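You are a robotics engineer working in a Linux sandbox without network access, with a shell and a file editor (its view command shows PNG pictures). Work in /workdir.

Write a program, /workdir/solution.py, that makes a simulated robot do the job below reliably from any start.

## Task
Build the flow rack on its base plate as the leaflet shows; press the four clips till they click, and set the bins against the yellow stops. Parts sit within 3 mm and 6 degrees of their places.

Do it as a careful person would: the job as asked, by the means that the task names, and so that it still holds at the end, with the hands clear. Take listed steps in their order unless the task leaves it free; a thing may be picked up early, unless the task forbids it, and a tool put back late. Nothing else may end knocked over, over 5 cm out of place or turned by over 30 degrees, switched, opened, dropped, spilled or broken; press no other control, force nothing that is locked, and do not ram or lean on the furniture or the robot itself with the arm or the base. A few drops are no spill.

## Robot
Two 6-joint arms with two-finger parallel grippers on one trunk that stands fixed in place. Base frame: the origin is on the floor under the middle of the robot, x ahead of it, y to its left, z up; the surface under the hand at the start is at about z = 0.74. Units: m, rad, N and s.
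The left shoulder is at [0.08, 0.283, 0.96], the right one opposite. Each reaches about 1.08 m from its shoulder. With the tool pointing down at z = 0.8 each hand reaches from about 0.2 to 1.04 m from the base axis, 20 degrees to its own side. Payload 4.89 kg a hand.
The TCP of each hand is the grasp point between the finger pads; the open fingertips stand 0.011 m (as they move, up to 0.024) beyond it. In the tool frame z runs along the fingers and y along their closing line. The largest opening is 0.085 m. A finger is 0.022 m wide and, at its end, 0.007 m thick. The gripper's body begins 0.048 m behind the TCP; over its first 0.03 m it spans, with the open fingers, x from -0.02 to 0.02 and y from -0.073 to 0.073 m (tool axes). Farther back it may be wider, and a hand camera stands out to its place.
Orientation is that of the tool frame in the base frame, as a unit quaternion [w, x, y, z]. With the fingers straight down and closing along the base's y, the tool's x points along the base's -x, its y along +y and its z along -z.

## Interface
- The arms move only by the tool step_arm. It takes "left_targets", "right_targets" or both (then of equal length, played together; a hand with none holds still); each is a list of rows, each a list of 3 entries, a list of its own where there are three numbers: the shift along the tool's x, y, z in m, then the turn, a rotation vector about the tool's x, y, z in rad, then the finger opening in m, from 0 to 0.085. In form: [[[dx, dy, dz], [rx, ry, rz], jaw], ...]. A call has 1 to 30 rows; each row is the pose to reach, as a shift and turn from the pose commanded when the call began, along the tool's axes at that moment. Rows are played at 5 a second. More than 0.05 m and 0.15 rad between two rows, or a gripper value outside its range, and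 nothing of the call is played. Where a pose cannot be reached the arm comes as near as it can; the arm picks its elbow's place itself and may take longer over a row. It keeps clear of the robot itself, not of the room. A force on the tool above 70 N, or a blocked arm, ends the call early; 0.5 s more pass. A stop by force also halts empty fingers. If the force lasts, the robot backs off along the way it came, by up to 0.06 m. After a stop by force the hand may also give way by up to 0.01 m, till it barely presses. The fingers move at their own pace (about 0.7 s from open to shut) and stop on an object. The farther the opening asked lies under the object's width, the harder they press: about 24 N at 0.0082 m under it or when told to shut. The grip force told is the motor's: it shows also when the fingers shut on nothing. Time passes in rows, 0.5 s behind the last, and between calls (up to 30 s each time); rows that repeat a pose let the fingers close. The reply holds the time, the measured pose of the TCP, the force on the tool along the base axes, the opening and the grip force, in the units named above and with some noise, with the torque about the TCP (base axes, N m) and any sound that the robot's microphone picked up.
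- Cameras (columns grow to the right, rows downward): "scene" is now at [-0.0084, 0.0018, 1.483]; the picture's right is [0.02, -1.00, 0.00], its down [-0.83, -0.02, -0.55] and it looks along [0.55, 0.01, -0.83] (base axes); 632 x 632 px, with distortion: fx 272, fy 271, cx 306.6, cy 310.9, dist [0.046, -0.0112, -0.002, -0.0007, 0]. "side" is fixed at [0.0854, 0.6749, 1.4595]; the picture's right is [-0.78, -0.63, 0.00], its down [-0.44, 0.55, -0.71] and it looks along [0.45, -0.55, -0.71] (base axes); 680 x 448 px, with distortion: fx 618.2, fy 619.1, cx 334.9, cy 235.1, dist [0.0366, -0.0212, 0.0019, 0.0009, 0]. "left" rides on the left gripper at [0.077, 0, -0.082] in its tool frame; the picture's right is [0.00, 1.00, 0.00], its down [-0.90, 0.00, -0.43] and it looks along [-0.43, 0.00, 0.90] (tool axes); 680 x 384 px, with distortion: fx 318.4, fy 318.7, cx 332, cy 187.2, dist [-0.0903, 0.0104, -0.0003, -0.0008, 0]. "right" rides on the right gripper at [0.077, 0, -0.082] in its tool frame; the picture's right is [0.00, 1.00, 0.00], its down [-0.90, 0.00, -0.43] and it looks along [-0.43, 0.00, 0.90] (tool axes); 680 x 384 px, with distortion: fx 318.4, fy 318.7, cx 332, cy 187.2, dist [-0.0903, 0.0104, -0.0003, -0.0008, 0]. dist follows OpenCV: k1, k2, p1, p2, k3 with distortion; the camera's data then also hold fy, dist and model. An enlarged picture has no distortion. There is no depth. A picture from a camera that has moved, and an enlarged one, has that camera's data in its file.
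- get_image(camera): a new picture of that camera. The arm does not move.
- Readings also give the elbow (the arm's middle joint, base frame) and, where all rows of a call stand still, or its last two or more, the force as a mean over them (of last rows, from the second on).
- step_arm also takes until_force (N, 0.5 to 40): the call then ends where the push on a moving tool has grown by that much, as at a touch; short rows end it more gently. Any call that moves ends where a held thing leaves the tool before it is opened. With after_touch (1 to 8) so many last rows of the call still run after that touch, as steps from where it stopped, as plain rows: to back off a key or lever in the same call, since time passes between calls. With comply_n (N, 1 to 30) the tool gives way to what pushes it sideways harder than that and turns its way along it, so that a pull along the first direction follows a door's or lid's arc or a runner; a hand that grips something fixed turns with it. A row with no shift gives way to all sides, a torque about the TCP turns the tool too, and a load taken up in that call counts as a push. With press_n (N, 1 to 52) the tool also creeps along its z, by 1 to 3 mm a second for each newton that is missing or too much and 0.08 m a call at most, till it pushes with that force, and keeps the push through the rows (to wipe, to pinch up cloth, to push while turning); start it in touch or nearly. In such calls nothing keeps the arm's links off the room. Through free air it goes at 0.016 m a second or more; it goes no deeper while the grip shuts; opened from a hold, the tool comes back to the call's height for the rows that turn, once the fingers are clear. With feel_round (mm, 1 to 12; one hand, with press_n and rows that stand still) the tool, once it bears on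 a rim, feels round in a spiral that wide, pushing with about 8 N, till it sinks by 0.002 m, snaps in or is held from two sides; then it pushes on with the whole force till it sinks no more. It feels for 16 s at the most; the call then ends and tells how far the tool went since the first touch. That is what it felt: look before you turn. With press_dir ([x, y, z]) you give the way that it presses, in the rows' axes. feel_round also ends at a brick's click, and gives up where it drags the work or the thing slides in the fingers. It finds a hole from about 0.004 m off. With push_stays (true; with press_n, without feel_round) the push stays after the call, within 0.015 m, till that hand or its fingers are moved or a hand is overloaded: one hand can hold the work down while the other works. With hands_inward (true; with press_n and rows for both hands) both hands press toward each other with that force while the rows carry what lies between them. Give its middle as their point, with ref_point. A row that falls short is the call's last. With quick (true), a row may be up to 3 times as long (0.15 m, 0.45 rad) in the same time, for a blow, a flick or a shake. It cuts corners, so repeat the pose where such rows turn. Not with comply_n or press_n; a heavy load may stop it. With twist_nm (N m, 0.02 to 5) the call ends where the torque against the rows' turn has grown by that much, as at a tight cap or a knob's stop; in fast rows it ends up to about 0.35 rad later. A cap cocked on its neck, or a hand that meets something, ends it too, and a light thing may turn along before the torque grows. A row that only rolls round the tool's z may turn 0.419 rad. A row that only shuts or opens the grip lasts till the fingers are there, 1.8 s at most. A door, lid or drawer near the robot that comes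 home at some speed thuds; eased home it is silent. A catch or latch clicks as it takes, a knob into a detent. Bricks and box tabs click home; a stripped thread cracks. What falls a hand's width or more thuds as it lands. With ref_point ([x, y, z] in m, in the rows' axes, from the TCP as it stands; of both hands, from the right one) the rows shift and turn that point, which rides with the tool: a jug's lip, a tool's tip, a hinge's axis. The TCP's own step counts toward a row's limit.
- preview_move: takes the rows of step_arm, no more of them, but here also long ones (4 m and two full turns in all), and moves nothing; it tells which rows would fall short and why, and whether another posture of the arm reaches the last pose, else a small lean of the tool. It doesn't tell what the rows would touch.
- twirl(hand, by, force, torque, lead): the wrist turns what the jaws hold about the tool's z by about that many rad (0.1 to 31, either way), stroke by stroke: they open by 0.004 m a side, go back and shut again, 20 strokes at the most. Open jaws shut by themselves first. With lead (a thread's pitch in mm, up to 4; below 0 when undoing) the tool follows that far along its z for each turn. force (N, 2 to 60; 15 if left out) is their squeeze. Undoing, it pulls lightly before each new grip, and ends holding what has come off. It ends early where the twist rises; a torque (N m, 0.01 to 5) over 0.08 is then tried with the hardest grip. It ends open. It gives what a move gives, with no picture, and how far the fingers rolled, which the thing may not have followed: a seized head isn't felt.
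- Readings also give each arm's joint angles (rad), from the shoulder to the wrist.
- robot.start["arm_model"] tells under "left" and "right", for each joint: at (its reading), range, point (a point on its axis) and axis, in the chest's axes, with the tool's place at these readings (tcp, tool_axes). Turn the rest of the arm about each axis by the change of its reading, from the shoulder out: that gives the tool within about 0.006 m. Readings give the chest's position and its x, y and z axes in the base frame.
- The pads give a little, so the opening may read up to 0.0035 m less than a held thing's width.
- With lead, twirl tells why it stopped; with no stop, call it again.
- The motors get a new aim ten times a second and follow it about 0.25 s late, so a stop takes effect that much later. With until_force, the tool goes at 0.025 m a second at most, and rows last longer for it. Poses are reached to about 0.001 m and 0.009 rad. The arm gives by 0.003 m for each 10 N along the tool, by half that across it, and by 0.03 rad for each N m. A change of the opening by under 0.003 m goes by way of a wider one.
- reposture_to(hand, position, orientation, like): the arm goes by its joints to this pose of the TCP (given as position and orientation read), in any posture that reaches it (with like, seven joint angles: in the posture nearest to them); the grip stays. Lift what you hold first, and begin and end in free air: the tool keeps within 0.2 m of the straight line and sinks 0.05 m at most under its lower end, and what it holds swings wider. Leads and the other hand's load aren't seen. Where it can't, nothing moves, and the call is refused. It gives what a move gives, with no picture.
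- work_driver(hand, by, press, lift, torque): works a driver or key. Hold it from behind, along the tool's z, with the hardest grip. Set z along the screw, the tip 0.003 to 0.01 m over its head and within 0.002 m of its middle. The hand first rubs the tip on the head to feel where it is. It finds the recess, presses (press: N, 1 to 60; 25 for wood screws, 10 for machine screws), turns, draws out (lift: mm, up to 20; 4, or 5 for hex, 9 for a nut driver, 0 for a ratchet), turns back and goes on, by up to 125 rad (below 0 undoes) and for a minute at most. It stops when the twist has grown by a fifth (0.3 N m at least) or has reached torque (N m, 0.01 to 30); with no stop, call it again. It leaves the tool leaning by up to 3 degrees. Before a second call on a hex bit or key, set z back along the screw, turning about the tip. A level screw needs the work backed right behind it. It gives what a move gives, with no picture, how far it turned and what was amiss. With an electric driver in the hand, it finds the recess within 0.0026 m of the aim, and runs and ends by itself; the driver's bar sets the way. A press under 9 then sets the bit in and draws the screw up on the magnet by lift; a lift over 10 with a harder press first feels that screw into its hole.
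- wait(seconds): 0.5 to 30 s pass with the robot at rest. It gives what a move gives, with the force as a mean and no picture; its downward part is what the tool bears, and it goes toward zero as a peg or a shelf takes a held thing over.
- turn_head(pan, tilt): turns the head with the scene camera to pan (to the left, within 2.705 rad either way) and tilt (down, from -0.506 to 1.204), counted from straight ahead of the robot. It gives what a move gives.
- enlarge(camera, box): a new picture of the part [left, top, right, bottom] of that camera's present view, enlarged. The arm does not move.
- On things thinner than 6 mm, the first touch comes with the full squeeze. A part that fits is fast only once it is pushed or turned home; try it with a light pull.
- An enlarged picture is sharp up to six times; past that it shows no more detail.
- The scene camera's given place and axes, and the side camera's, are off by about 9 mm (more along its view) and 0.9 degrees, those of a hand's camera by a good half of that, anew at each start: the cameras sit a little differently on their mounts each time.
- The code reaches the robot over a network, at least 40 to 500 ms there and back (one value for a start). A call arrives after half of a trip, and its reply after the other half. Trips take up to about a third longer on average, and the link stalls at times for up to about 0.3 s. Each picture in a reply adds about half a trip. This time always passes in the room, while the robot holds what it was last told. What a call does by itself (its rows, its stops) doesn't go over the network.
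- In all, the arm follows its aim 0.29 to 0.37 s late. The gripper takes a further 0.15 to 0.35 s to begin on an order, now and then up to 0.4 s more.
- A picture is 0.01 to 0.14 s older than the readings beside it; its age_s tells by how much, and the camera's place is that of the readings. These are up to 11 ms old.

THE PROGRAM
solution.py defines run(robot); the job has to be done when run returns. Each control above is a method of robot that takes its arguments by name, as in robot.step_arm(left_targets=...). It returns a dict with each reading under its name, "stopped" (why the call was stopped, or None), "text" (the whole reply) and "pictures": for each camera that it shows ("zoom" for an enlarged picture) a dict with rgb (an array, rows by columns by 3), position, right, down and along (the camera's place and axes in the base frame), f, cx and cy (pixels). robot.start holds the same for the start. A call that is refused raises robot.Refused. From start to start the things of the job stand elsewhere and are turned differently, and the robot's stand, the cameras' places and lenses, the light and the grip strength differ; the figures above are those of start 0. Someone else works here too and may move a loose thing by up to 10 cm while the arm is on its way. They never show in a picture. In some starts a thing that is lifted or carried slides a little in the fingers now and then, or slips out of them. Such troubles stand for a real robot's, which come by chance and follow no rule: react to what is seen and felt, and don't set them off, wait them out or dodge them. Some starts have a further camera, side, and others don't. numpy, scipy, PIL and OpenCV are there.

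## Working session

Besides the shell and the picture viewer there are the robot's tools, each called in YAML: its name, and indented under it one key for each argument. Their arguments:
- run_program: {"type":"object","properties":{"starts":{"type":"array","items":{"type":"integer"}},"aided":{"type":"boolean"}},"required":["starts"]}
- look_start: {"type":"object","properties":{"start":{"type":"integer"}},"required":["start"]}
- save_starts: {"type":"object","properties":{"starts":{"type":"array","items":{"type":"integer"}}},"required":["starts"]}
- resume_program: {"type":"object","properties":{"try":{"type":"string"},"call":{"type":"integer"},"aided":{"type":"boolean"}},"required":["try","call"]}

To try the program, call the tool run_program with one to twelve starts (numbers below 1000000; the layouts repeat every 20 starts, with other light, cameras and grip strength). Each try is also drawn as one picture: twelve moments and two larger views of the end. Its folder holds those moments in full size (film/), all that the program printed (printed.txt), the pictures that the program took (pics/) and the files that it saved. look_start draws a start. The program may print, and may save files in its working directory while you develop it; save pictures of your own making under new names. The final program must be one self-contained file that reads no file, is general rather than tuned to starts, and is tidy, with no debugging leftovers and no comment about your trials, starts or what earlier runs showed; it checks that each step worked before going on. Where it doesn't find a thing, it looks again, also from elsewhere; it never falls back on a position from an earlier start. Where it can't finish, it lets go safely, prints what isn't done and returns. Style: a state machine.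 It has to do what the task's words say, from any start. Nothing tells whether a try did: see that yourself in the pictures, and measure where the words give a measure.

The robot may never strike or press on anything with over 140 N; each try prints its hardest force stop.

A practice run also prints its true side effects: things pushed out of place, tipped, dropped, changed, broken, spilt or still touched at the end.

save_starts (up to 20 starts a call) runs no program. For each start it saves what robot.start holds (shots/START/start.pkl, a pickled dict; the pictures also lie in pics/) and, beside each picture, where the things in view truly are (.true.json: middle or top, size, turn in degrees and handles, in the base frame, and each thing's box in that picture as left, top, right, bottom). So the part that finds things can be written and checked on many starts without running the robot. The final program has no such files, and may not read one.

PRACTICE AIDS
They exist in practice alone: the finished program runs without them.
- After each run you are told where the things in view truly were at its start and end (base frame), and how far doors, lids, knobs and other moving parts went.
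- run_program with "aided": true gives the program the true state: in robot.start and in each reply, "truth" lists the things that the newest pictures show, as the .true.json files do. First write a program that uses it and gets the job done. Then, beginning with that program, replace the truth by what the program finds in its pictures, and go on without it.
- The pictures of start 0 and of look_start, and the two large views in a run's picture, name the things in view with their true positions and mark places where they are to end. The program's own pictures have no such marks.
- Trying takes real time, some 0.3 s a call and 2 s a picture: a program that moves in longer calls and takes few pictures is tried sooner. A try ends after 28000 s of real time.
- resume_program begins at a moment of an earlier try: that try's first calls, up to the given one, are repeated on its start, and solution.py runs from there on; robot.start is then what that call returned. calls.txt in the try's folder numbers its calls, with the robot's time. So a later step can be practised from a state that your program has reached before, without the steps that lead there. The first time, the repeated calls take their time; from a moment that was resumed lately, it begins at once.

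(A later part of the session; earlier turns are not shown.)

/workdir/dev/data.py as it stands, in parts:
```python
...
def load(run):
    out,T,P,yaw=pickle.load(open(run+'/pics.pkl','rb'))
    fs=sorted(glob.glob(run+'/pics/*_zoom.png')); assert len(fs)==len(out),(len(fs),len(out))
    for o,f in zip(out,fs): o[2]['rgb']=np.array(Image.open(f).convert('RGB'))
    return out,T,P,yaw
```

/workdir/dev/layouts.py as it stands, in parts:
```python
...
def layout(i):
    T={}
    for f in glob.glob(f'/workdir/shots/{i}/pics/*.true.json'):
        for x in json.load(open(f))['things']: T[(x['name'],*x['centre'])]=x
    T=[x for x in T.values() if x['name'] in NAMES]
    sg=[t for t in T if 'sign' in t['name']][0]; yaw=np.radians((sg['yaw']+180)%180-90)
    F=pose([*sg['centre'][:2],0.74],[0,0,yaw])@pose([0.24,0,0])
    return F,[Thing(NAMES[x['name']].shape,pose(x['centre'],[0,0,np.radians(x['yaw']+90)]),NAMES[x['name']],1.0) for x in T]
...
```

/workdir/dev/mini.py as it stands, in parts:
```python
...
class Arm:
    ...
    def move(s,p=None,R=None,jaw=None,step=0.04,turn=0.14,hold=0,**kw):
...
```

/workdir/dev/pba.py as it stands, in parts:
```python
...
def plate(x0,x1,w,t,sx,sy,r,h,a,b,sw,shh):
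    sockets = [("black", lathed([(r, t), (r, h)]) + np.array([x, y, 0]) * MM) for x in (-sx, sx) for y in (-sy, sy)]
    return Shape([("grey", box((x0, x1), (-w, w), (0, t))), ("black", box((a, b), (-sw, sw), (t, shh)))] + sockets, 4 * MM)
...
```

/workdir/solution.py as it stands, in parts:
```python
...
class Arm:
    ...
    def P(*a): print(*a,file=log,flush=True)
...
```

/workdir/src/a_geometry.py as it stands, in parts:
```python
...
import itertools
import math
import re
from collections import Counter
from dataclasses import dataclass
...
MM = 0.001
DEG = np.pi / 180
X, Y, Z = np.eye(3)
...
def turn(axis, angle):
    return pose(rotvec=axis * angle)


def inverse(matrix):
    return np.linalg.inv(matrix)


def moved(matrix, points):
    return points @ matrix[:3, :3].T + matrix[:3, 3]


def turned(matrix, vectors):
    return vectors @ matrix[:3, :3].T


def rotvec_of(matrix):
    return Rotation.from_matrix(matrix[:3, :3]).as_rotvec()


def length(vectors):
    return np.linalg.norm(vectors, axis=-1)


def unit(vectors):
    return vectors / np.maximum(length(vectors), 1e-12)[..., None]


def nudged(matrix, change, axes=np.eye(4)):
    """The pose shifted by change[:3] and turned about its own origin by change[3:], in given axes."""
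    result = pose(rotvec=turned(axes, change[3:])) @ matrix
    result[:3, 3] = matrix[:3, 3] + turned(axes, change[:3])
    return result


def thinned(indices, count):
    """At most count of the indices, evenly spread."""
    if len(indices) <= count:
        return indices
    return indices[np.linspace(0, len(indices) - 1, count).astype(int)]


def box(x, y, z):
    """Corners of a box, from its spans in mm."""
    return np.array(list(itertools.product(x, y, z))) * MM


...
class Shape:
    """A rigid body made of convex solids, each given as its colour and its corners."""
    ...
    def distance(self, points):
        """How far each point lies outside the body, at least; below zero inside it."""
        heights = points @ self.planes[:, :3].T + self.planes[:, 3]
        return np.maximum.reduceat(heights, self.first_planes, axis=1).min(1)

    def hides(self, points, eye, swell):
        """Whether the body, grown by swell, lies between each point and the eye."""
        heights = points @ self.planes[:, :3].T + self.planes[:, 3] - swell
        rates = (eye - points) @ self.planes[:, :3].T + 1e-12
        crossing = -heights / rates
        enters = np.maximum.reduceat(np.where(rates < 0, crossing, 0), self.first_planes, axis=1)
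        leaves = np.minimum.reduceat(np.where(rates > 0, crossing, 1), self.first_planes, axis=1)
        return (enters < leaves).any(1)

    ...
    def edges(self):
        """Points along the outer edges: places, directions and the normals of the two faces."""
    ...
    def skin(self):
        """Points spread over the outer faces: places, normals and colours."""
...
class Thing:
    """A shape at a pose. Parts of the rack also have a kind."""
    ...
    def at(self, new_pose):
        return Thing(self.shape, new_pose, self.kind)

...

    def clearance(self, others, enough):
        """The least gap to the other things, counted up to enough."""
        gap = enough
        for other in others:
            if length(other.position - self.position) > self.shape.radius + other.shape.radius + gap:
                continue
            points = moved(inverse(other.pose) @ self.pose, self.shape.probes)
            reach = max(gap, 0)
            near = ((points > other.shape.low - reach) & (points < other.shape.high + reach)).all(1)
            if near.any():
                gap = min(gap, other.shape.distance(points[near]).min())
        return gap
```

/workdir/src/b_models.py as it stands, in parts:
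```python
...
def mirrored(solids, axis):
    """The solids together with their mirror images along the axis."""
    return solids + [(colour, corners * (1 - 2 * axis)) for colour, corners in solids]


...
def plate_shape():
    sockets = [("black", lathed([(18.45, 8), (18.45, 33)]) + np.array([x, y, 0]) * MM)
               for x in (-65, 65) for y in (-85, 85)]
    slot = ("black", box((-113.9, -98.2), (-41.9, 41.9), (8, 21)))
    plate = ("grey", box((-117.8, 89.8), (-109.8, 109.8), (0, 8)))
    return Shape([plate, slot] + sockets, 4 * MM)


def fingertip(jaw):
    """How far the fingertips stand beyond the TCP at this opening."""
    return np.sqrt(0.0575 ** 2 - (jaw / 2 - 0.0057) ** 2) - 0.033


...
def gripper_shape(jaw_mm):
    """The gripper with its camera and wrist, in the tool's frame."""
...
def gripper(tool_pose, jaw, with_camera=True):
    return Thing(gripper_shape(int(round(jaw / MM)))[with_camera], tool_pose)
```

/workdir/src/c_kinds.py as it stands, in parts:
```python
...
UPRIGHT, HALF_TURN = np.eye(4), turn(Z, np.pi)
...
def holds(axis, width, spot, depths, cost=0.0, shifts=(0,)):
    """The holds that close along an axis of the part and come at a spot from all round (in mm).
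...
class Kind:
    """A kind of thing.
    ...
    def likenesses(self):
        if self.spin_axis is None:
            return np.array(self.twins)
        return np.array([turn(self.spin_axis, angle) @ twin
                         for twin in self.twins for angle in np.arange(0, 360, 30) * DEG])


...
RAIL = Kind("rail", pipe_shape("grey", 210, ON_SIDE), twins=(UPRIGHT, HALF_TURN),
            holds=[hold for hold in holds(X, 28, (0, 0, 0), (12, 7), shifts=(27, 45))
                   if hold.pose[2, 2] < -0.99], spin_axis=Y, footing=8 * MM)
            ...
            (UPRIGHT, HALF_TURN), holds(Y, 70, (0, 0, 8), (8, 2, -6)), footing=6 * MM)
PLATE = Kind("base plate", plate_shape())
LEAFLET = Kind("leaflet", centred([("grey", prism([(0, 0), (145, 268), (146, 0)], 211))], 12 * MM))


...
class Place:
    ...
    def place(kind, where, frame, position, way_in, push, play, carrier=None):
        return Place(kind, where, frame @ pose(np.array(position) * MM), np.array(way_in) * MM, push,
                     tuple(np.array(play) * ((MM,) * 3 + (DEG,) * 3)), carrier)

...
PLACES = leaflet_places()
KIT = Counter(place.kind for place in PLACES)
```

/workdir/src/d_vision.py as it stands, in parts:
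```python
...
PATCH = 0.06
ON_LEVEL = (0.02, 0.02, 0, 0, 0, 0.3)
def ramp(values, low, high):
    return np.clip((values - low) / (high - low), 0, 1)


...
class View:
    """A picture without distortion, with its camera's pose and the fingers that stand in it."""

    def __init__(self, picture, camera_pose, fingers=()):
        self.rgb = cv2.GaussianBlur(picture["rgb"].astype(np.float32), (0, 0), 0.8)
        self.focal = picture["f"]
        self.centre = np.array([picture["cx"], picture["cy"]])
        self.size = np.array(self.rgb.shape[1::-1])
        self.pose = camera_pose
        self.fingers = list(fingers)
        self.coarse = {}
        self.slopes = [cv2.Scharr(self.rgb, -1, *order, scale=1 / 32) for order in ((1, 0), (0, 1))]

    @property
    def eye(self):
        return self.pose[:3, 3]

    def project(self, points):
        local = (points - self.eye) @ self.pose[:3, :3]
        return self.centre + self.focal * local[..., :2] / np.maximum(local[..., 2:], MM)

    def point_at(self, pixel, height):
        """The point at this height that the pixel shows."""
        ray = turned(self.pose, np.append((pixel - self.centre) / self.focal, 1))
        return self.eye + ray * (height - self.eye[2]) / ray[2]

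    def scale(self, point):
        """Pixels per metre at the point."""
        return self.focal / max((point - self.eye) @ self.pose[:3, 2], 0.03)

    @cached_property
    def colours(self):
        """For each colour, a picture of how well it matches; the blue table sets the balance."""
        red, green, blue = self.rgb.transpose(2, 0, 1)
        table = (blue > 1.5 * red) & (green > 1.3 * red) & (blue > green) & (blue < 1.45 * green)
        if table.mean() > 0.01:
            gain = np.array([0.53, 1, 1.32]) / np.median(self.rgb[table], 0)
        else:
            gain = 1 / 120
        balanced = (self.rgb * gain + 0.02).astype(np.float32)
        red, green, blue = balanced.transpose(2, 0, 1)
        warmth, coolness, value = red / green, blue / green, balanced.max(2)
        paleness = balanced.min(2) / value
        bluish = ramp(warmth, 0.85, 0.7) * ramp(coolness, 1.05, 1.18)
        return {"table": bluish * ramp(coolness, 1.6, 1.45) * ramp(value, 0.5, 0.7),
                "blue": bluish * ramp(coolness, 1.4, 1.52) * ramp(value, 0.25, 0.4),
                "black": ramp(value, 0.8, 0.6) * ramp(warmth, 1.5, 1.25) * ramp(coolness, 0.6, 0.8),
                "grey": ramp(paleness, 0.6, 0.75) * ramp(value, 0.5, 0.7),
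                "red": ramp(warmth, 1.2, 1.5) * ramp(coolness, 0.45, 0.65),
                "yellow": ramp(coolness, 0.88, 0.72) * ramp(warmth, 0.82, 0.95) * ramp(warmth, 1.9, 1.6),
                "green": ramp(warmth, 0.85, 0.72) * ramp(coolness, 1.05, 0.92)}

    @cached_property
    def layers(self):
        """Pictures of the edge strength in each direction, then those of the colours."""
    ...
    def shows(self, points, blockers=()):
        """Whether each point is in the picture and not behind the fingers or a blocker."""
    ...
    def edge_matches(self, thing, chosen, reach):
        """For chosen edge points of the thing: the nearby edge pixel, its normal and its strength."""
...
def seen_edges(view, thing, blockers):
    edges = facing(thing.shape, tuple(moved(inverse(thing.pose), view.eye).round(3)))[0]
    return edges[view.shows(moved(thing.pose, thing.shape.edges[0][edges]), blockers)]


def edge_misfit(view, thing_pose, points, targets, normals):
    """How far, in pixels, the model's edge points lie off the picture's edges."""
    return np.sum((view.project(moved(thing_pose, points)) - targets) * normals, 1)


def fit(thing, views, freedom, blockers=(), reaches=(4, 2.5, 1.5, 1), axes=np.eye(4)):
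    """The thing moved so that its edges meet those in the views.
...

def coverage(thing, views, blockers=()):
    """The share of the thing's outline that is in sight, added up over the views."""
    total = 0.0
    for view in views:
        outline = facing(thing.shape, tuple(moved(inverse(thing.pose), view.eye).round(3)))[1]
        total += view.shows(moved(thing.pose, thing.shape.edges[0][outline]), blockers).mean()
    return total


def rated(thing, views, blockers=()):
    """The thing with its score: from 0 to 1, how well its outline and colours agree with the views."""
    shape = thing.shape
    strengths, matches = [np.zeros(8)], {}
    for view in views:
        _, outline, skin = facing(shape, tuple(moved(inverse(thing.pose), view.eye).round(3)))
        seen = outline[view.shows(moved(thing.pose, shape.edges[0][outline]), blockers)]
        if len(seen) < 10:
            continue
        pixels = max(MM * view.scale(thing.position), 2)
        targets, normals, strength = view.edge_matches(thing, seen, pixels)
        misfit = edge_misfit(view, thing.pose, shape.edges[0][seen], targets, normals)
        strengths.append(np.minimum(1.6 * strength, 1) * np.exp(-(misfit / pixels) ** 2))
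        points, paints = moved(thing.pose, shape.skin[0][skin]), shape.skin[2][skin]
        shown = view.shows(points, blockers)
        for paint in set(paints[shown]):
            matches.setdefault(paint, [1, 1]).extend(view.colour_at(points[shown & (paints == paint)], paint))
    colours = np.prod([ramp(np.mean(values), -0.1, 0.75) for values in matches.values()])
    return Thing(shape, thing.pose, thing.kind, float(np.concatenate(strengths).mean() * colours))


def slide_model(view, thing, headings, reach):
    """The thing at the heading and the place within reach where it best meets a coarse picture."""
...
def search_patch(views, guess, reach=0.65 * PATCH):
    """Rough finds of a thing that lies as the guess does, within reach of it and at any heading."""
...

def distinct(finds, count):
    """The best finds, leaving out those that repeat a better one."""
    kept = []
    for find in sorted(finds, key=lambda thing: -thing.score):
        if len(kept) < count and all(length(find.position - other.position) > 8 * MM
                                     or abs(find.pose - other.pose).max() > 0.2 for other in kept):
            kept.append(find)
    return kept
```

View /tmp/a.png

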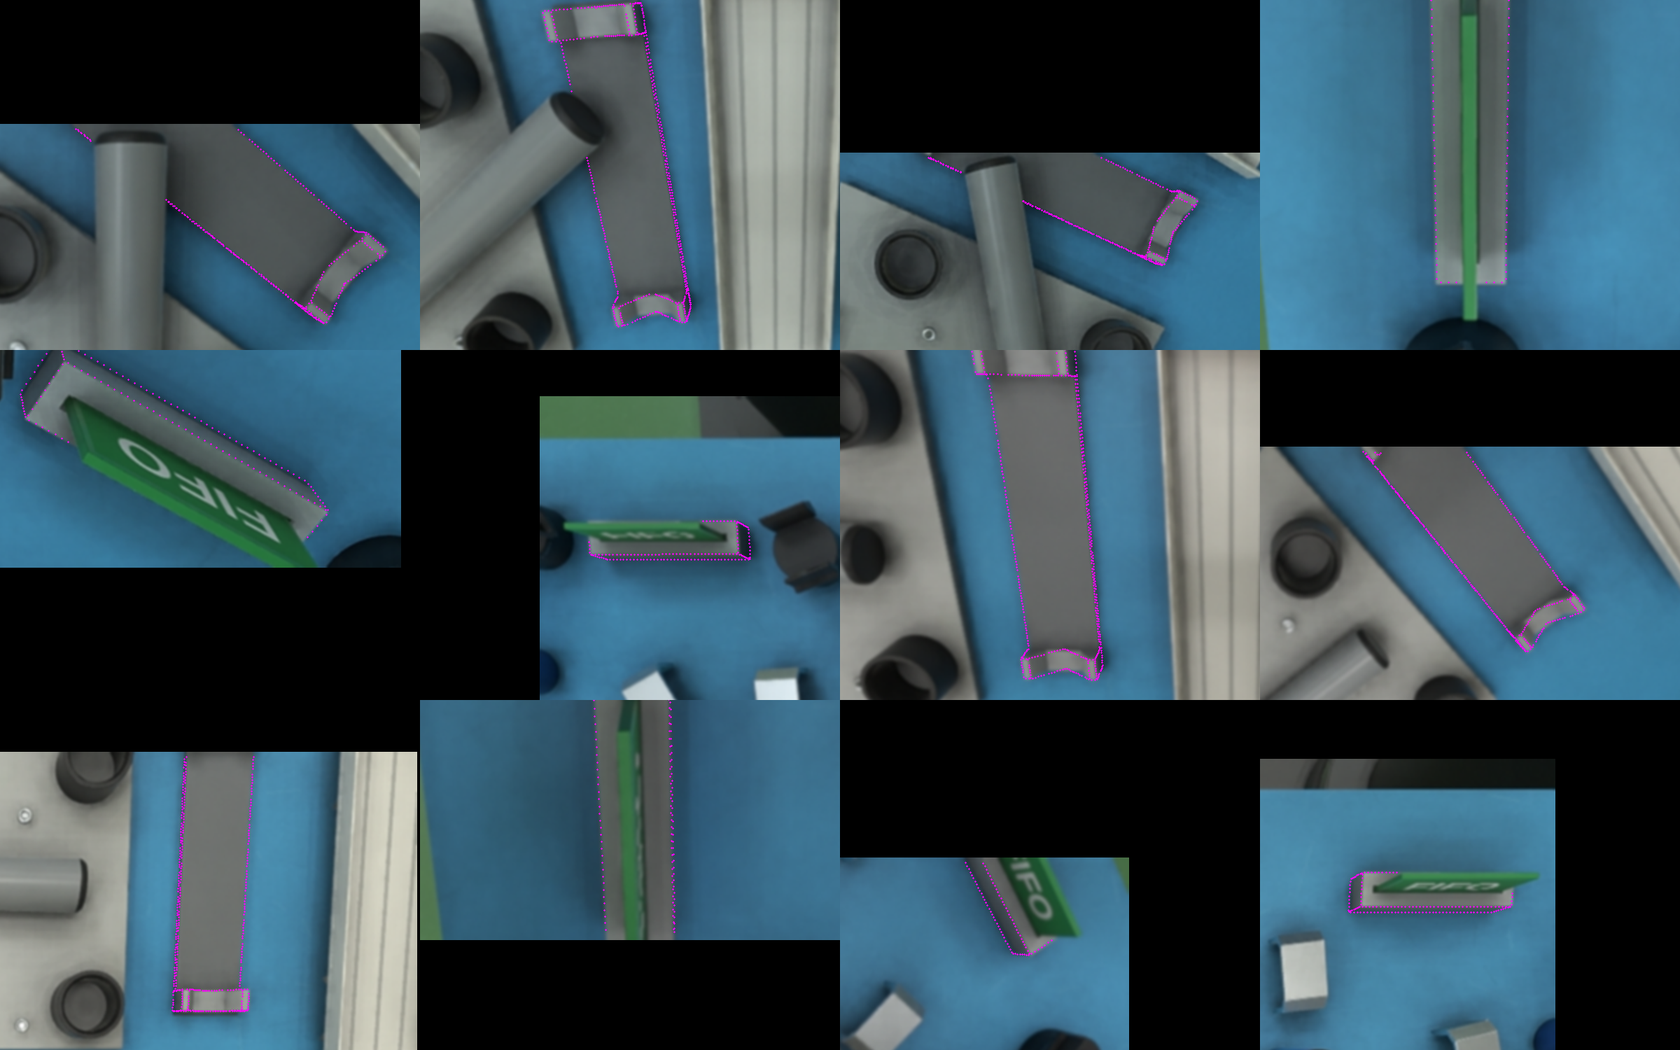

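```bash
cd /workdir && python3 - <<'EOF'
p='/workdir/src/a_geometry.py'; s=open(p).read()
s=s.replace("import math\nimport re\n","")
s=s.replace('''def thinned(''','''def shifted(matrix, shift):
    return pose(shift) @ matrix


def apart(first, second):
    """The distance and the angle between two poses."""
    step = inverse(first) @ second
    return length(step[:3, 3]), length(rotvec_of(step))


def wrapped(angle):
    return (angle + np.pi) % (2 * np.pi) - np.pi


def heading_of(matrix):
    return np.arctan2(-matrix[0, 1], matrix[1, 1])


def line(start, end, step):
    """Poses along the straight way from start to end, no more than step apart."""
    change = np.append(end[:3, 3] - start[:3, 3], rotvec_of(end @ inverse(start)))
    count = int(max(length(change[:3]) / step, length(change[3:]) / 0.1)) + 1
    return [nudged(start, change * (k + 1) / count) for k in range(count)]


def thinned(''')
s=s.replace('''    def hides(self, points, eye, swell):
        to_local = inverse(self.pose)''','''    def standing_on(self, height):
        return self.at(shifted(self.pose, (height - self.bottom) * Z))

    def hides(self, points, eye, swell):
        to_local = inverse(self.pose)''')
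s=s.replace('''    @property
    def bottom(self):
        return moved(self.pose, self.shape.corners)[:, 2].min()

    @property
    def top(self):
        return moved(self.pose, self.shape.corners)[:, 2].max()
''','''    @property
    def corners(self):
        return moved(self.pose, self.shape.corners)

    @property
    def bottom(self):
        return self.corners[:, 2].min()

    @property
    def top(self):
        return self.corners[:, 2].max()
''')
old=s[s.index("    def clearance("):]
s=s.replace(old,'''    @cached_property
    def bounds(self):
        return self.corners.min(0), self.corners.max(0)

    def clearance(self, others, enough):
        """The least gap to the other things, counted up to enough."""
        gap = enough
        for other in others:
            reach = max(gap, 0)
            if max(*(other.bounds[0] - self.bounds[1]), *(self.bounds[0] - other.bounds[1])) > reach:
                continue
            points = moved(inverse(other.pose) @ self.pose, self.shape.probes)
            near = ((points > other.shape.low - reach) & (points < other.shape.high + reach)).all(1)
            if near.any():
                gap = min(gap, other.shape.distance(points[near]).min())
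        return gap
''')
open(p,'w').write(s)

p='/workdir/src/b_models.py'; s=open(p).read()
s=s.replace('''def fingertip(jaw):''','''def stand_shapes():
    """The rails' cradles beside the plate and the sign's holder before it, in the rack's frame."""
    blocks = [("grey", np.concatenate([box(ends, (8, 19), (0, 6)), box(ends, (15.5, 19), (16,))]))
              for ends in ((-88, -76), (56, 68))]
    cradle = [("grey", box((-88, 68), (-19, 19), (0, 3)))] + mirrored(blocks, Y)
    holder = (mirrored([("grey", box((2, 9), (-42, 42), (0, 17)))], X)
              + mirrored([("grey", box((-2, 2), (36, 42), (0, 17)))], Y))
    return [Shape([(colour, corners + shift) for colour, corners in solids], 4 * MM)
            for solids, shift in ((cradle, 0.16 * Y), (cradle, -0.16 * Y), (holder, -0.24 * X))]


def fingertip(jaw):''')
s=s.replace("return Thing(gripper_shape(int(round(jaw / MM)))[with_camera], tool_pose)","return Thing(gripper_shape(round(2 * jaw / MM) / 2)[with_camera], tool_pose)")
open(p,'w').write(s)

p='/workdir/src/c_kinds.py'; s=open(p).read()
s=s.replace("np.arange(0, 360, 30) * DEG])","np.arange(0, 360, 15) * DEG])")
s=s.replace("holds(X, 28, (0, 0, 0), (12, 7), shifts=(27, 45))","holds(X, 28, (0, 0, 0), (12, 8, 4.5), shifts=(27, 45))")
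s=s.replace('''PLATE = Kind("base plate", plate_shape())
''','''PLATE = Kind("base plate", plate_shape())
STANDS = stand_shapes()
''')
open(p,'w').write(s)

p='/workdir/src/d_vision.py'; s=open(p).read()
old=s[s.index("def coverage("):s.index("def rated(")]
s=s.replace(old,'''def coverage(thing, views, blockers=()):
    """The share of the thing that lies in sight in at least one of the views."""
    points = moved(thing.pose, thinned(thing.shape.skin[0], 60))
    return np.any([view.shows(points, blockers) for view in views], 0).mean()


''')
old=s[s.index("def distinct("):]
s=s.replace(old,'''def best_of(things):
    return max(things, key=lambda thing: thing.score)


def best_fit(guesses, views, freedom, blockers=(), **options):
    """Of the fits that start from each of the guesses, the one that agrees best with the views."""
    return best_of([rated(fit(guess, views, freedom, blockers, **options), views, blockers)
                    for guess in guesses])


def deviation(thing, wanted):
    """How far a part is from a pose, and by what angle, leaving out turns that make no difference."""
    kind, step = thing.kind, inverse(wanted) @ thing.pose
    if kind.spin_axis is None:
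        return min(apart(twin, step) for twin in kind.twins)
    return length(step[:3, 3]), np.arcsin(min(length(np.cross(turned(step, kind.spin_axis), kind.spin_axis)), 1))


def distinct(finds, count):
    """The best finds, leaving out those that repeat a better one."""
    kept = []
    for find in sorted(finds, key=lambda thing: -thing.score):
        if len(kept) < count and not any(np.less(deviation(find, other.pose), (8 * MM, 0.2)).all()
                                         for other in kept):
            kept.append(find)
    return kept
''')
s=s.replace('''        self.pose = camera_pose
''','''        self.told_pose = camera_pose
        self.pose = camera_pose @ mount
''').replace("def __init__(self, picture, camera_pose, fingers=()):","def __init__(self, picture, camera_pose, fingers=(), mount=np.eye(4)):")
s=s.replace('''    """A picture without distortion, with its camera's pose and the fingers that stand in it."""
''','''    """A picture without distortion, with its camera's pose and the fingers that stand in it.

    The mount is how the camera truly sits against the pose that is told for it.
    """
''')
s+='''

def camera_pose_of(picture):
    axes = np.column_stack([picture[name] for name in ("right", "down", "along")])
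    return pose(picture["position"], rotvec_of(axes))


def enlarged(robot, camera, camera_pose, points):
    """An enlarged picture from the camera that takes in the points, as far as its view goes."""
    lens = robot.start["pictures"][camera]
    size = np.array(lens["rgb"].shape[1::-1])
    local = moved(inverse(camera_pose), points)
    pixels = (lens["cx"], lens["cy"]) + lens["f"] * local[:, :2] / np.maximum(local[:, 2:], 0.02)
    low = np.clip(pixels.min(0), 0, size - 60)
    high = np.clip(pixels.max(0), low + 60, size)
    return robot.enlarge(camera=camera, box=[int(edge) for edge in (*low, *high)])["pictures"]["zoom"]


def around(points, margin):
    """The points, each moved by the margin to four sides."""
    return (np.reshape(points, (-1, 1, 3)) + margin * np.array([X, -X, Y, -Y])).reshape(-1, 3)
'''
open(p,'w').write(s)
EOF
cat > src/e_arm.py <<'EOF'


# -------------------------------------------------------------------------------------------- arms

OPEN, SHUT = 0.085, 0.0
DOWNWARD = turn(Y, np.pi)
CAMERA = pose((0.077, 0, -0.082), -0.445 * Y) @ turn(Z, np.pi / 2)
GAZE = 0.27
FAST, SLOW, GENTLE = 45 * MM, 15 * MM, 5 * MM


class Halted(Exception):
    """A step could not be carried through."""


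def lookout(point, distance, heading, slant):
    """The tool pose from which its camera sees the point past the fingers, slant off the vertical."""
    tool = turn(Z, heading) @ DOWNWARD @ turn(Y, GAZE - slant)
    eye = point - distance * turned(tool @ turn(Y, -GAZE), Z)
    return shifted(tool, eye - turned(tool, CAMERA[:3, 3]))


class Arm:
    """One arm with its gripper and camera."""

    def __init__(self, robot, side):
        self.robot = robot
        self.side = side
        self.outward = 1 if side == "left" else -1
        self.shoulder = np.add(robot.start["chest position"], robot.start["arm_model"][side]["point"][0])
        self.rest = pose(self.shoulder + (0.24, 0.26 * self.outward, 0.17), 0.9 * self.outward * Z) @ DOWNWARD
        self.reply = robot.start
        self.jaw = OPEN
        self.mount = np.eye(4)

    def reading(self, name):
        return np.array(self.reply[f"{self.side}_{name}"])

    @property
    def pose(self):
        rotation = Rotation.from_quat(np.roll(self.reading("orientation"), -1))
        return pose(self.reading("position"), rotation.as_rotvec())

    @property
    def width(self):
        return float(np.clip(self.reading("grip_width"), SHUT, OPEN))

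    @property
    def clicked(self):
        return any(sound in str(self.reply.get("heard")) for sound in ("snap", "click"))

    def posture(self, tools):
        """For tool poses: the arm's pan, the wrist's roll, the arm's span and the wrist's joints."""
        wrist = tools[..., :3, 3] - 0.242 * tools[..., :3, 2]
        x, y, _ = np.moveaxis(wrist - self.shoulder, -1, 0)
        pan = np.arctan2(y, x) + self.outward * np.arcsin(0.134 / np.maximum(np.hypot(x, y), 0.134))
        ahead = np.stack([np.cos(pan), np.sin(pan), 0 * pan], -1)
        aside = np.cross(Z, ahead)
        pitch = np.arctan2(-np.sum(tools[..., :3, 2] * ahead, -1), -tools[..., 2, 2])[..., None]
        roll = np.arctan2(-np.sum(tools[..., :3, 0] * aside, -1), np.sum(tools[..., :3, 1] * aside, -1))
        bend = wrist + 0.1 * (np.sin(pitch) * Z - np.cos(pitch) * ahead)
        forearm = bend + 0.134 * self.outward * aside
        return pan, roll, length(forearm - self.shoulder), (wrist, bend, forearm)

    def strain(self, tools):
        """How awkward tool poses are for this arm; infinite where they are out of its reach."""
        _, roll, span, _ = self.posture(tools)
        tilt = np.arccos(np.clip(-tools[..., 2, 2], -1, 1))
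        nearness = length((tools[..., :3, 3] - self.shoulder)[..., :2])
        cost = (tilt / (15 * DEG) + 0.3 * abs(roll) + 3 * ramp(span, 0.72, 0.805)
                + 3 * ramp(span, 0.24, 0.13) + 3 * ramp(nearness, 0.28, 0.16))
        possible = (abs(roll) < 2.98) & (span > 0.13) & (span < 0.805) & (tilt < 66 * DEG)
        return np.where(possible, cost, np.inf)

    def wrist_clear(self, tool, things):
        """Whether the wrist's links keep off the things."""
        wrist, bend, forearm = self.posture(tool)[3]
        points = np.concatenate([np.linspace(wrist, bend, 3), np.linspace(bend, forearm, 4)])
        return all(thing.shape.distance(moved(inverse(thing.pose), points)).min() > 0.06
                   for thing in things if thing.bounds[1][2] > points[:, 2].min() - 0.06)

    def swing(self, start, end):
        """Poses from start to end on an arc round the shoulder, with the wrist's roll kept in range."""
        def coordinates(tool):
            x, y, z = tool[:3, 3] - self.shoulder
            lean = unit(np.cross(-Z, tool[:3, 2])) * np.arccos(np.clip(-tool[2, 2], -1, 1))
            unwound = sum(self.posture(tool)[:2])
            heading = unwound + wrapped(heading_of(pose(rotvec=-lean) @ tool) - unwound)
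            return np.array([np.arctan2(y, x), np.hypot(x, y), z, heading, *lean])

        def tool_at(angle, radius, height, heading, *lean):
            position = self.shoulder + (radius * np.cos(angle), radius * np.sin(angle), height)
            return pose(position, lean) @ turn(Z, heading) @ DOWNWARD

        first, last = coordinates(start), coordinates(end)
        way = length((last - first)[:3] * (max(first[1], last[1]), 1, 1))
        count = int(max(way / FAST, length((last - first)[3:]) / 0.12)) + 1
        return [tool_at(*values) for values in np.linspace(first, last, count + 1)[1:]]

    def rows(self, start, tools):
        """The tool poses as targets for a call that begins at start."""
        rows, rotvec = [], np.zeros(3)
        for tool in tools:
            step = inverse(start) @ tool
            short = rotvec_of(step)
            both_ways = np.array([short, short - 2 * np.pi * unit(short)])
            rotvec = both_ways[length(both_ways - rotvec).argmin()]
            rows.append([step[:3, 3].tolist(), rotvec.tolist(), self.jaw])
        return {f"{self.side}_targets": rows}

    def reaches(self, tools):
        """Whether the robot lets this arm swing to the first of the poses and go on through the rest."""
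        way = thinned(np.array(self.swing(self.pose, tools[0])), 10)
        return "fall short" not in self.robot.preview_move(**self.rows(self.pose, [*way, *tools[1:]]))["text"]

    def follow(self, tools, touch=None):
        """Moves through the poses and comes to rest. Tells whether a push of touch (N) ended the move."""
        start, options = self.pose, {"until_force": touch} if touch else {}
        for first in range(0, len(tools), 24):
            leg = tools[first:first + 24]
            pause = leg[-1:] * 2 if first + 24 >= len(tools) else []
            self.reply = self.robot.step_arm(**self.rows(start, leg + pause), **options)
            reason = self.reply["stopped"]
            if reason and touch and "as much as was asked" in reason:
                return True
            if reason:
                raise Halted(reason)
            start = leg[-1]
            if apart(self.pose, start)[0] > (20 * MM if pause else 50 * MM):
                raise Halted("the arm fell short")
        return False

    def feel_to(self, tool, touch=5):
        """Moves straight to the pose through what should be free air, stopping at any touch."""
        if self.follow(line(self.pose, tool, GENTLE), touch):
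            raise Halted("the hand touched something on its way")

    def settle(self, tool):
        """Feels its way to the pose, and corrects what the arm's play leaves over."""
        for _ in range(3):
            self.feel_to(tool)
            if np.less(apart(self.pose, tool), (0.7 * MM, 0.012)).all():
                return

    def set_jaw(self, jaw):
        self.jaw = float(jaw)
        self.follow([self.pose])

    def view(self, points):
        """A view of the points from the hand's camera."""
        picture = enlarged(self.robot, self.side, self.pose @ CAMERA @ self.mount, points)
        told = camera_pose_of(picture)
        told[:3, 3] = moved(self.pose, CAMERA[:3, 3])
        return View(picture, told, [gripper(self.pose, self.width, with_camera=False)], self.mount)
EOF
cat > src/f_bench.py <<'EOF'


# --------------------------------------------------------------------------------------- the bench

SURE, DOUBTFUL = 0.45, 0.3
KIT_AREA = np.array([(-0.33, -0.37), (0.24, 0.34)])
SPARE_AREA = np.array([(-0.29, -0.28), (0.11, 0.28)])
ANYHOW = (0.02, 0.02, 0.02, 0.3, 0.3, 0.3)


def grid(area, spacing):
    return [(x, y) for x in np.arange(*area[:, 0], spacing) for y in np.arange(*area[:, 1], spacing)]


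def spot_plate(view, height):
    """The likeliest places of the base plate in a wide view."""
    guesses = [Thing(PLATE.shape, pose((x, y, height)), PLATE)
               for x, y in grid(np.array([(0.35, -0.65), (1.0, 0.7)]), 0.1)]
    return distinct([find for guess in guesses for find in search_patch([view], guess, 0.07)], 3)


def fit_plate(view, plate, headings, reach=0.04):
    """The plate as one view shows it, sought near a guess, turned by any of the headings."""
    guesses = [slide_model(view, plate, heading + np.arange(-8, 9, 2) * DEG, reach) for heading in headings]
    return best_fit(guesses, [view], (0.02, 0.02, 0.01, 0, 0, 0.1), reaches=(9, 6, 4, 2.5, 1.5))


def calibrated(plate, sightings, reaches):
    """Corrects the mounts of the hand cameras so that all views agree on the plate, and returns it.

    Each sighting is an arm, a view from its camera and the plate's pose as that view alone has it.
    """
    arms = list(dict.fromkeys(arm for arm, _, _ in sightings))
    unknowns = np.concatenate([np.zeros(4)] + [[*arm.mount[:3, 3], *rotvec_of(arm.mount)] for arm in arms])

    def applied(values):
        for arm, mount in zip(arms, values[4:].reshape(-1, 2, 3)):
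            arm.mount = pose(*mount)
        for arm, view, _ in sightings:
            view.pose = view.told_pose @ arm.mount
        return nudged(plate.pose, np.array([*values[:3], 0, 0, values[3]]))

    def misfits(values, matches):
        frame = applied(values)
        return np.concatenate([edge_misfit(view, frame, points, targets, normals) * weights
                               for view, points, targets, normals, weights in matches] + [10 * values])

    poses = [seen for _, _, seen in sightings]
    for reach in reaches:
        matches = []
        for (_, view, _), seen in zip(sightings, poses):
            chosen, scale = seen_edges(view, plate.at(seen), ()), MM * view.scale(plate.position)
            if len(chosen) > 30:
                targets, normals, strength = view.edge_matches(plate.at(seen), chosen, max(reach * scale, 1.5))
                matches.append((view, plate.shape.edges[0][chosen], targets, normals, strength / scale))
        unknowns = least_squares(misfits, unknowns, args=(matches,), loss="soft_l1", f_scale=0.1,
                                 x_scale=1e-3, max_nfev=30).x
        poses = [applied(unknowns)] * len(sightings)
    return rated(plate.at(poses[0]), [view for _, view, _ in sightings])


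class Bench:
    """What is known to stand on the bench."""

    def __init__(self, plate):
        self.plate = plate
        self.leaflet = None
        self.loose = []
        self.placed = {}
        self.phantoms = []

    @property
    def frame(self):
        return self.plate.pose

    @property
    def level(self):
        return self.frame[2, 3]

    def things(self, without=None):
        things = [self.plate, *(Thing(shape, self.frame) for shape in STANDS), self.leaflet,
                  *self.placed.values(), *self.loose]
        return [thing for thing in things if thing is not None and thing is not without]

    def lacking(self):
        """How many parts of each kind are unaccounted for."""
        return KIT - Counter(part.kind for part in [*self.loose, *self.placed.values()])

    def wanted(self, place):
        """The part as it should sit at a place; one that rides on another part follows that one."""
        frame = self.frame
        if place.carrier in self.placed:
            frame = self.placed[place.carrier].pose @ inverse(place.carrier.pose)
        return Thing(place.kind.shape, frame @ place.pose, place.kind)

    def find_leaflet(self, view, frame):
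        """Looks for the leaflet's stand behind the plate, which the view has at frame."""
        guess = Thing(LEAFLET.shape, frame @ pose((0.26, 0, -LEAFLET.shape.low[2])), LEAFLET)
        found = best_fit([slide_model(view, guess, np.arange(-30, 31, 2) * DEG, 0.1)], [view],
                         (0.03, 0.03, 0, 0, 0, 0.1), reaches=(15, 10, 6, 4))
        if self.leaflet is None or found.score > self.leaflet.score:
            self.leaflet = Thing(found.shape, self.frame @ inverse(frame) @ found.pose, LEAFLET, found.score)

    def find(self, views, fallen=False):
        """Looks in the views for the parts that are unaccounted for: standing, or also fallen."""
        others, finds = self.things(), []
        for kind, count in self.lacking().items():
            for rest in kind.rests if fallen else kind.rests[:1]:
                guesses = [Thing(kind.shape, self.frame @ pose((x, y, 0)) @ rest, kind)
                           for x, y in grid(KIT_AREA + 0.02, PATCH)]
                rough = [find for guess in guesses
                         for find in search_patch(views, guess.standing_on(self.level + kind.footing / 2))]
                rough = distinct([find for find in rough if self.has_room(find, 10 * MM)], 6 + 4 * count)
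                freedom = ANYHOW if fallen else np.add(ON_LEVEL, kind.footing * np.eye(6)[2])
                finds += [best_fit(self.both_ways(find), views, freedom, others) for find in rough]
        for find in sorted(finds, key=lambda thing: -thing.score):
            if (find.score > SURE and self.lacking()[find.kind] and self.has_room(find, 3 * MM)
                    and coverage(find, views, others) > 0.6):
                self.loose.append(find)

    @staticmethod
    def both_ways(part):
        """The part as it is and, unless that makes no difference, turned end for end."""
        return [part] if len(part.kind.twins) > 1 else [part, part.at(part.pose @ HALF_TURN)]

    def has_room(self, find, overlap):
        """Whether a part could be where it was found, given everything else."""
        x_y = moved(inverse(self.frame), find.position)[:2]
        known = [*self.loose, *self.placed.values(), *(p for p in self.phantoms if p.kind is find.kind)]
        return (((x_y > KIT_AREA[0]) & (x_y < KIT_AREA[1])).all() and find.bottom > self.level - overlap
                and all(length(find.position - part.position) > 12 * MM for part in known)
                and find.clearance(self.things(), 0) > -overlap)

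    def check_loose(self, views):
        """Follows the loose parts that the views show, and forgets those that are gone."""
        for part in list(self.loose):
            others = self.things(without=part)
            if coverage(part, views, others) > 0.65 and rated(part, views, others).score < 0.7 * part.score:
                self.loose.remove(part)
                found = best_fit([part], views, ON_LEVEL, others)
                if found.score > DOUBTFUL:
                    self.loose.append(found)

    def measured(self, place, views):
        """The part at a place as the views show it."""
        wanted, others = self.wanted(place), self.things(without=self.placed.get(place))
        play = np.array(place.play) * (np.array(place.play) > (5 * MM,) * 3 + (10 * DEG,) * 3)
        guesses = [wanted.at(nudged(wanted.pose, share * play, wanted.pose))
                   for share in ((0, -0.3, 0.3, -0.6, 0.6) if play.any() else (0,))]
        return best_fit(guesses, views, place.play, others, reaches=(2.5, 1.5, 1), axes=wanted.pose)

    def in_place(self, place, part, distance, angle):
        return part.score > DOUBTFUL and np.less(deviation(part, self.frame @ place.pose), (distance, angle)).all()
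EOF
cat > src/g_planner.py <<'EOF'


# ---------------------------------------------------------------------------------------- planning

STANDOFF = 0.1
FINGER_GAPS = np.array([6, 3.5, 1.7]) * MM
LEAST_GAP = 1.2 * MM
PROBED = np.array([15, 30, 50, 75, 100]) * MM


def backed(tool, distance):
    return tool @ pose(-distance * Z)


@dataclass
class Target:
    """Where to leave a part: any of the poses, each with a cost, by way of shifts in the base frame."""
    poses: np.ndarray
    costs: np.ndarray
    way_in: np.ndarray
    push: float
    place: Place = None


@dataclass
class Stance:
    """The part's pose and the hand's pose and opening where the part is taken or left."""
    part_pose: np.ndarray
    tool: np.ndarray
    jaw: float
    cost: float


@dataclass
class Plan:
    arm: Arm
    part: Thing
    hold: Hold
    pick: Stance
    put: Stance
    target: Target


@lru_cache(maxsize=None)
def can_close(kind, hold):
    """Whether the fingers can close to the hold's width without meeting other bits of the part."""
    return gripper(hold.pose, hold.width + 2 * MM).clearance([Thing(kind.shape, UPRIGHT)], MM) > 0.5 * MM


class Planner:
    """Chooses arms, holds and routes that keep clear of everything on the bench."""

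    def __init__(self, bench, arms):
        self.bench = bench
        self.arms = arms
        self.failures = Counter()
        self.refusals = {arm: [] for arm in arms}

    def strain(self, arm, tools):
        """The arm's strain at tool poses; infinite near those that the robot has refused."""
        cost = arm.strain(tools) + 2 * np.maximum(-tools[..., 2, 0], 0)
        for refused in self.refusals[arm]:
            offsets = length(np.swapaxes(tools - refused, -1, -2))
            cost = np.where((offsets < (0.8, 0.8, 0.15, 0.02)).all(-1), np.inf, cost)
        return cost

    def stance(self, arm, part, hold, others, way_in=()):
        """The best stance for a hold on the part among the others, or None where the hand has no room."""
        tool, level = part.pose @ hold.pose, self.bench.level
        top = way_in[0] if len(way_in) else 0
        loaded = [shifted(tool, shift) for shift in [0 * Z, *way_in, *(top + np.outer(PROBED, Z))]]
        if (gripper(tool, hold.width).bottom < level + 0.5 * MM or not arm.wrist_clear(tool, others)
                or min(joint[2] for joint in arm.posture(tool)[3]) < level + 0.08
                or any(gripper(p, hold.width).clearance(others, MM) < 0.5 * MM for p in loaded)):
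            return None
        best, empty = None, [shifted(tool, 4 * MM * Z)] + [backed(tool, distance) for distance in PROBED]
        least = LEAST_GAP
        for finger_gap in FINGER_GAPS:
            jaw, gap = min(hold.width + 2 * finger_gap, OPEN), finger_gap
            for probed in empty:
                if gap > least:
                    gap = gripper(probed, jaw).clearance(others, gap)
            if gap > least and gripper(tool, jaw).clearance(others, MM) > 0.5 * MM:
                best, least = Stance(part.pose, tool, jaw, FINGER_GAPS[0] / gap - 1), gap
        return best

    def best_stance(self, arm, part, hold, poses, costs, others, way_in=()):
        """Of the stances for the part at each of the poses, the cheapest."""
        best = None
        for index in np.argsort(costs)[:24]:
            if costs[index] >= (best.cost if best else np.inf):
                break
            stance = self.stance(arm, part.at(poses[index]), hold, others, way_in)
            if stance:
                stance.cost += costs[index]
                best = stance if best is None or stance.cost < best.cost else best
        return best

    def plan(self, parts, target, busy_arm=None, extra=()):
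        """The cheapest way to bring one of the parts to the target, or None."""
        options = []
        for arm, part in itertools.product(self.arms, parts):
            poses = part.pose @ part.kind.likenesses
            tools = np.array([hold.pose for hold in part.kind.holds])[:, None]
            picks = self.strain(arm, poses @ tools)
            puts = self.strain(arm, target.poses @ tools) + target.costs
            for hold, pick_costs, put_costs in zip(part.kind.holds, picks, puts):
                base = hold.cost + 0.6 * self.failures[hold] ** 2 + (arm is not busy_arm)
                options.append((base + pick_costs.min() + put_costs.min(), base,
                                arm, part, hold, poses, pick_costs, put_costs))
        best, least = None, np.inf
        for bound, base, arm, part, hold, poses, pick_costs, put_costs in sorted(options, key=lambda o: o[0]):
            if bound >= least:
                break
            others = [*self.bench.things(without=part), *extra]
            pick = can_close(part.kind, hold) and self.best_stance(arm, part, hold, poses, pick_costs, others)
            put = pick and self.best_stance(arm, part, hold, target.poses, put_costs, others, target.way_in)
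            if put and base + pick.cost + put.cost < least:
                best, least = Plan(arm, part, hold, pick, put, target), base + pick.cost + put.cost
        return best

    def place_target(self, place):
        wanted = self.bench.wanted(place).pose
        poses = wanted @ place.kind.likenesses
        return Target(poses, np.zeros(len(poses)), turned(wanted, place.way_in), place.push, place)

    def spare_target(self, part, rest):
        """Roomy spots on the bare table where the part could lie in the given way."""
        bench, others, spots = self.bench, self.bench.things(without=part), []
        for (x, y), heading in itertools.product(grid(SPARE_AREA, 0.04), np.arange(0, 360, 45) * DEG):
            there = part.at(bench.frame @ pose((x, y, 0), heading * Z) @ rest).standing_on(bench.level)
            outline = moved(inverse(bench.frame), there.corners)[:, :2]
            if ((outline > SPARE_AREA[0]) & (outline < SPARE_AREA[1])).all():
                room, (way, angle) = there.clearance(others, 0.05), deviation(part, there.pose)
                if room > 6 * MM and (way > 0.04 or angle > 30 * DEG):
                    spots.append((0.1 / room + 3 * way + 3 * np.hypot(x, y), there.pose))
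        spots = sorted(spots, key=lambda spot: spot[0])[:150]
        poses = np.array([there @ twin for _, there in spots for twin in part.kind.twins]).reshape(-1, 4, 4)
        return Target(poses, np.repeat([cost for cost, _ in spots], len(part.kind.twins)), 0.015 * Z[None], 3)

    def set_aside(self, part, busy_arm):
        """A plan that leaves the part on the bare table, as near to upright as it can."""
        targets = (self.spare_target(part, rest) for rest in part.kind.rests)
        plans = (self.plan([part], target, busy_arm) for target in targets if len(target.poses))
        return next(filter(None, plans), None)

    def can_lift(self, part, extra=()):
        poses = part.pose @ part.kind.likenesses
        return self.plan([part], Target(poses, np.zeros(len(poses)), 0.015 * Z[None], 0), extra=extra)

    def in_the_way(self, place):
        """The loose parts that lie where the place's part goes in, or that it would shut in."""
        wanted, way_in = self.bench.wanted(place), self.place_target(place).way_in
        path = [wanted.at(shifted(wanted.pose, shift)) for shift in (0 * Z, *way_in, way_in[0] + 0.03 * Z)]
        return [part for part in self.bench.loose if part.clearance(path, 3 * MM) < 2 * MM
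                or (part.kind is not place.kind and part.clearance([self.bench.plate], 0.02) < 0.01
                    and not self.can_lift(part, [wanted]) and self.can_lift(part))]

    def next_plan(self, place, busy_arm):
        """A plan that fills the place, or else one that clears the way for it."""
        target, blocking = self.place_target(place), self.in_the_way(place)
        parts = [part for part in blocking or self.bench.loose if part.kind is place.kind]
        if len(blocking) < 2 and (plan := self.plan(parts, target, busy_arm)):
            return plan
        wanted = [*blocking, *parts, self.bench.wanted(place)]
        gaps = {part: part.clearance(wanted, 0.1) for part in self.bench.loose if part not in wanted}
        neighbours = sorted((part for part in gaps if gaps[part] < 0.1), key=gaps.get)
        movable = sorted(blocking, key=lambda part: -part.top) + parts + neighbours[:3]
        return next(filter(None, (self.set_aside(part, busy_arm) for part in movable if self.can_lift(part))), None)

    def route(self, arm, end, load=None):
        """Poses that take the hand up, across and down to end, with a load given in the tool's frame."""
        start, things = arm.pose, self.bench.things()
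        floor = max([self.bench.level + 0.03] + [part.top for part in self.bench.loose]) + 0.015

        def free(tool):
            bodies = [gripper(tool, arm.width)] + ([load.at(tool @ load.pose)] if load else [])
            return (all(body.bottom > floor and body.clearance(things, 0.02) >= 0.02 for body in bodies)
                    and arm.wrist_clear(tool, things))

        for height in np.arange(min(start[2, 3], end[2, 3]), self.bench.level + 0.5, 0.015):
            first, last = (shifted(tool, max(height - tool[2, 3], 0) * Z) for tool in (start, end))
            across = arm.swing(first, last)
            if all(free(tool) for tool in [first, last, *across]):
                return line(start, first, SLOW * 1.5) + across + line(last, end, SLOW * 1.5)
        raise Halted("there is no free route")
EOF
cat > dev/tplan.py <<'EOF'
from layouts import *
import sys
class R: pass
for i in [int(a) for a in sys.argv[1:]] or range(20):
    r=R(); r.start=pickle.load(open(f'../shots/{i}/start.pkl','rb'))
    F,th=layout(i); b=Bench(Thing(PLATE.shape,F,PLATE)); b.loose=th
    b.leaflet=Thing(LEAFLET.shape,F@pose((.26,0,.134)),LEAFLET)
    arms=[Arm(r,s) for s in ('left','right')]; P=Planner(b,arms); busy=None; out=[]; t0=time.time()
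    for pl in PLACES:
        if not any(t.kind is pl.kind for t in b.loose): b.placed[pl]=b.wanted(pl); continue
        for k in range(4):
            p=P.next_plan(pl,busy)
            if not p: out.append(f'NO {pl}'); break
            busy=p.arm; b.loose.remove(p.part); tl=lambda s:int(round(np.degrees(np.arccos(-s.tool[2,2].clip(-1,1)))))
            c=p.hold.cost+p.pick.cost+p.put.cost
            out.append(p.arm.side[0]+('' if p.target.place and p.hold.cost==0 and c<4 else f"[{'' if p.target.place else 'ASIDE '}{p.part.kind.name} h{p.hold.cost:.0f} {tl(p.pick)}/{tl(p.put)} g{(p.pick.jaw-p.hold.width)*500:.0f}/{(p.put.jaw-p.hold.width)*500:.0f}]"))
            if p.target.place: b.placed[pl]=b.wanted(pl); break
            b.loose.append(p.part.at(p.put.part_pose))
    print(i,round(time.time()-t0),''.join(out),flush=True)
EOF
cd dev && python3 tplan.py
```

```text
0 7 llllllrrrrr[ASIDE clip h3 0/0 g6/6]rrl[track h2 15/4 g6/3]lll[sign h0 30/30 g6/6]
1 1 lr[cream post h0 15/15 g6/6]rrlllrll[rail h1 15/0 g6/6]llr[track h1 0/11 g6/2]rrr[sign h0 30/30 g6/6]
2 19 lllllllllr[ASIDE track h0 0/0 g6/6]r[ASIDE yellow bin h0 0/0 g6/6]r[ASIDE yellow bin h0 0/0 g6/6]r[ASIDE yellow bin h0 0/0 g6/6]lll[track h2 15/4 g6/3]rrr[sign h0 30/30 g6/6]
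3 1 rrrrrrrrrrrrr[track h1 0/11 g6/2]rrr[sign h0 30/30 g6/6]
4 1 rrrrrrrrrrrrr[track h2 15/4 g6/3]rrr[sign h0 30/30 g6/6]
5 6 rrrrrrlr[saddle h0 15/15 g6/6]rr[rail h1 15/0 g4/6]llr[track h2 15/4 g6/3]rrl[sign h0 30/30 g6/6]
6 1 lllllllr[saddle h2 0/0 g6/6]llllr[track h1 0/11 g6/2]rrr[sign h0 30/30 g6/6]
7 2 llllllllllllr[track h2 15/4 g6/3]rrr[sign h0 30/30 g6/6]
8 25 lrrrrllrr[ASIDE yellow bin h0 0/0 g6/6]r[ASIDE track h0 0/0 g6/6]r[ASIDE track h0 0/0 g6/6]r[ASIDE track h0 0/0 g6/6]r[ASIDE track h0 0/0 g6/6]r[ASIDE track h0 0/0 g6/6]r[ASIDE track h0 0/0 g6/6]r[ASIDE track h0 0/0 g6/6]r[clip h3 0/0 g6/6]rr[track h2 15/4 g6/3]rrr[sign h0 30/30 g6/6]
9 2 lr[cream post h0 15/15 g6/6]rrlllrll[rail h2 15/0 g4/6]llr[track h1 30/41 g6/3]rrr[sign h0 30/30 g6/6]
10 3 lllrrrrrrl[rail h2 15/0 g6/6]llr[track h1 0/11 g6/2]rrr[sign h0 30/30 g6/6]
11 2 llll[blue post h0 15/15 g6/6]lllrrrllr[track h1 0/11 g6/2]rrr[sign h0 30/30 g6/6]
12 3 lrrllrlrrr[rail h1 0/0 g6/6]rrr[track h2 15/4 g6/3]rrl[sign h0 30/30 g6/6]
13 17 rrrrrrrrrr[ASIDE track h0 0/0 g6/6]r[ASIDE red bin h0 0/0 g6/6]r[ASIDE track h0 0/0 g6/6]r[ASIDE clip h0 0/0 g6/6]rrr[track h2 15/4 g6/3]rrr[sign h0 30/30 g6/6]
14 5 rrrrrrrrll[rail h2 15/0 g4/6]llr[track h1 0/11 g6/2]rrr[sign h0 30/30 g6/6]
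15 5 llllllllll[rail h1 15/0 g4/6]llr[track h1 0/11 g6/2]rrr[sign h0 30/30 g6/6]
16 3 lllllllrll[rail h1 15/0 g6/6]l[ASIDE clip h3 0/0 g6/6]llr[track h1 0/11 g6/2]rrr[sign h0 30/30 g6/6]
17 4 rrrrrrlllll[clip h1 0/0 g6/6]ll[track h2 15/4 g6/3]lll[sign h0 30/30 g6/6]
18 1 lr[cream post h0 0/0 g6/6]rrrrrllrllr[track h2 15/4 g6/3]r[yellow bin h0 0/11 g6/6]rl[sign h0 30/30 g6/6]
19 1 rrrrrrrr[saddle h1 0/0 g6/6]rlllr[track h2 15/4 g6/3]rrr[sign h0 30/30 g6/6]
```

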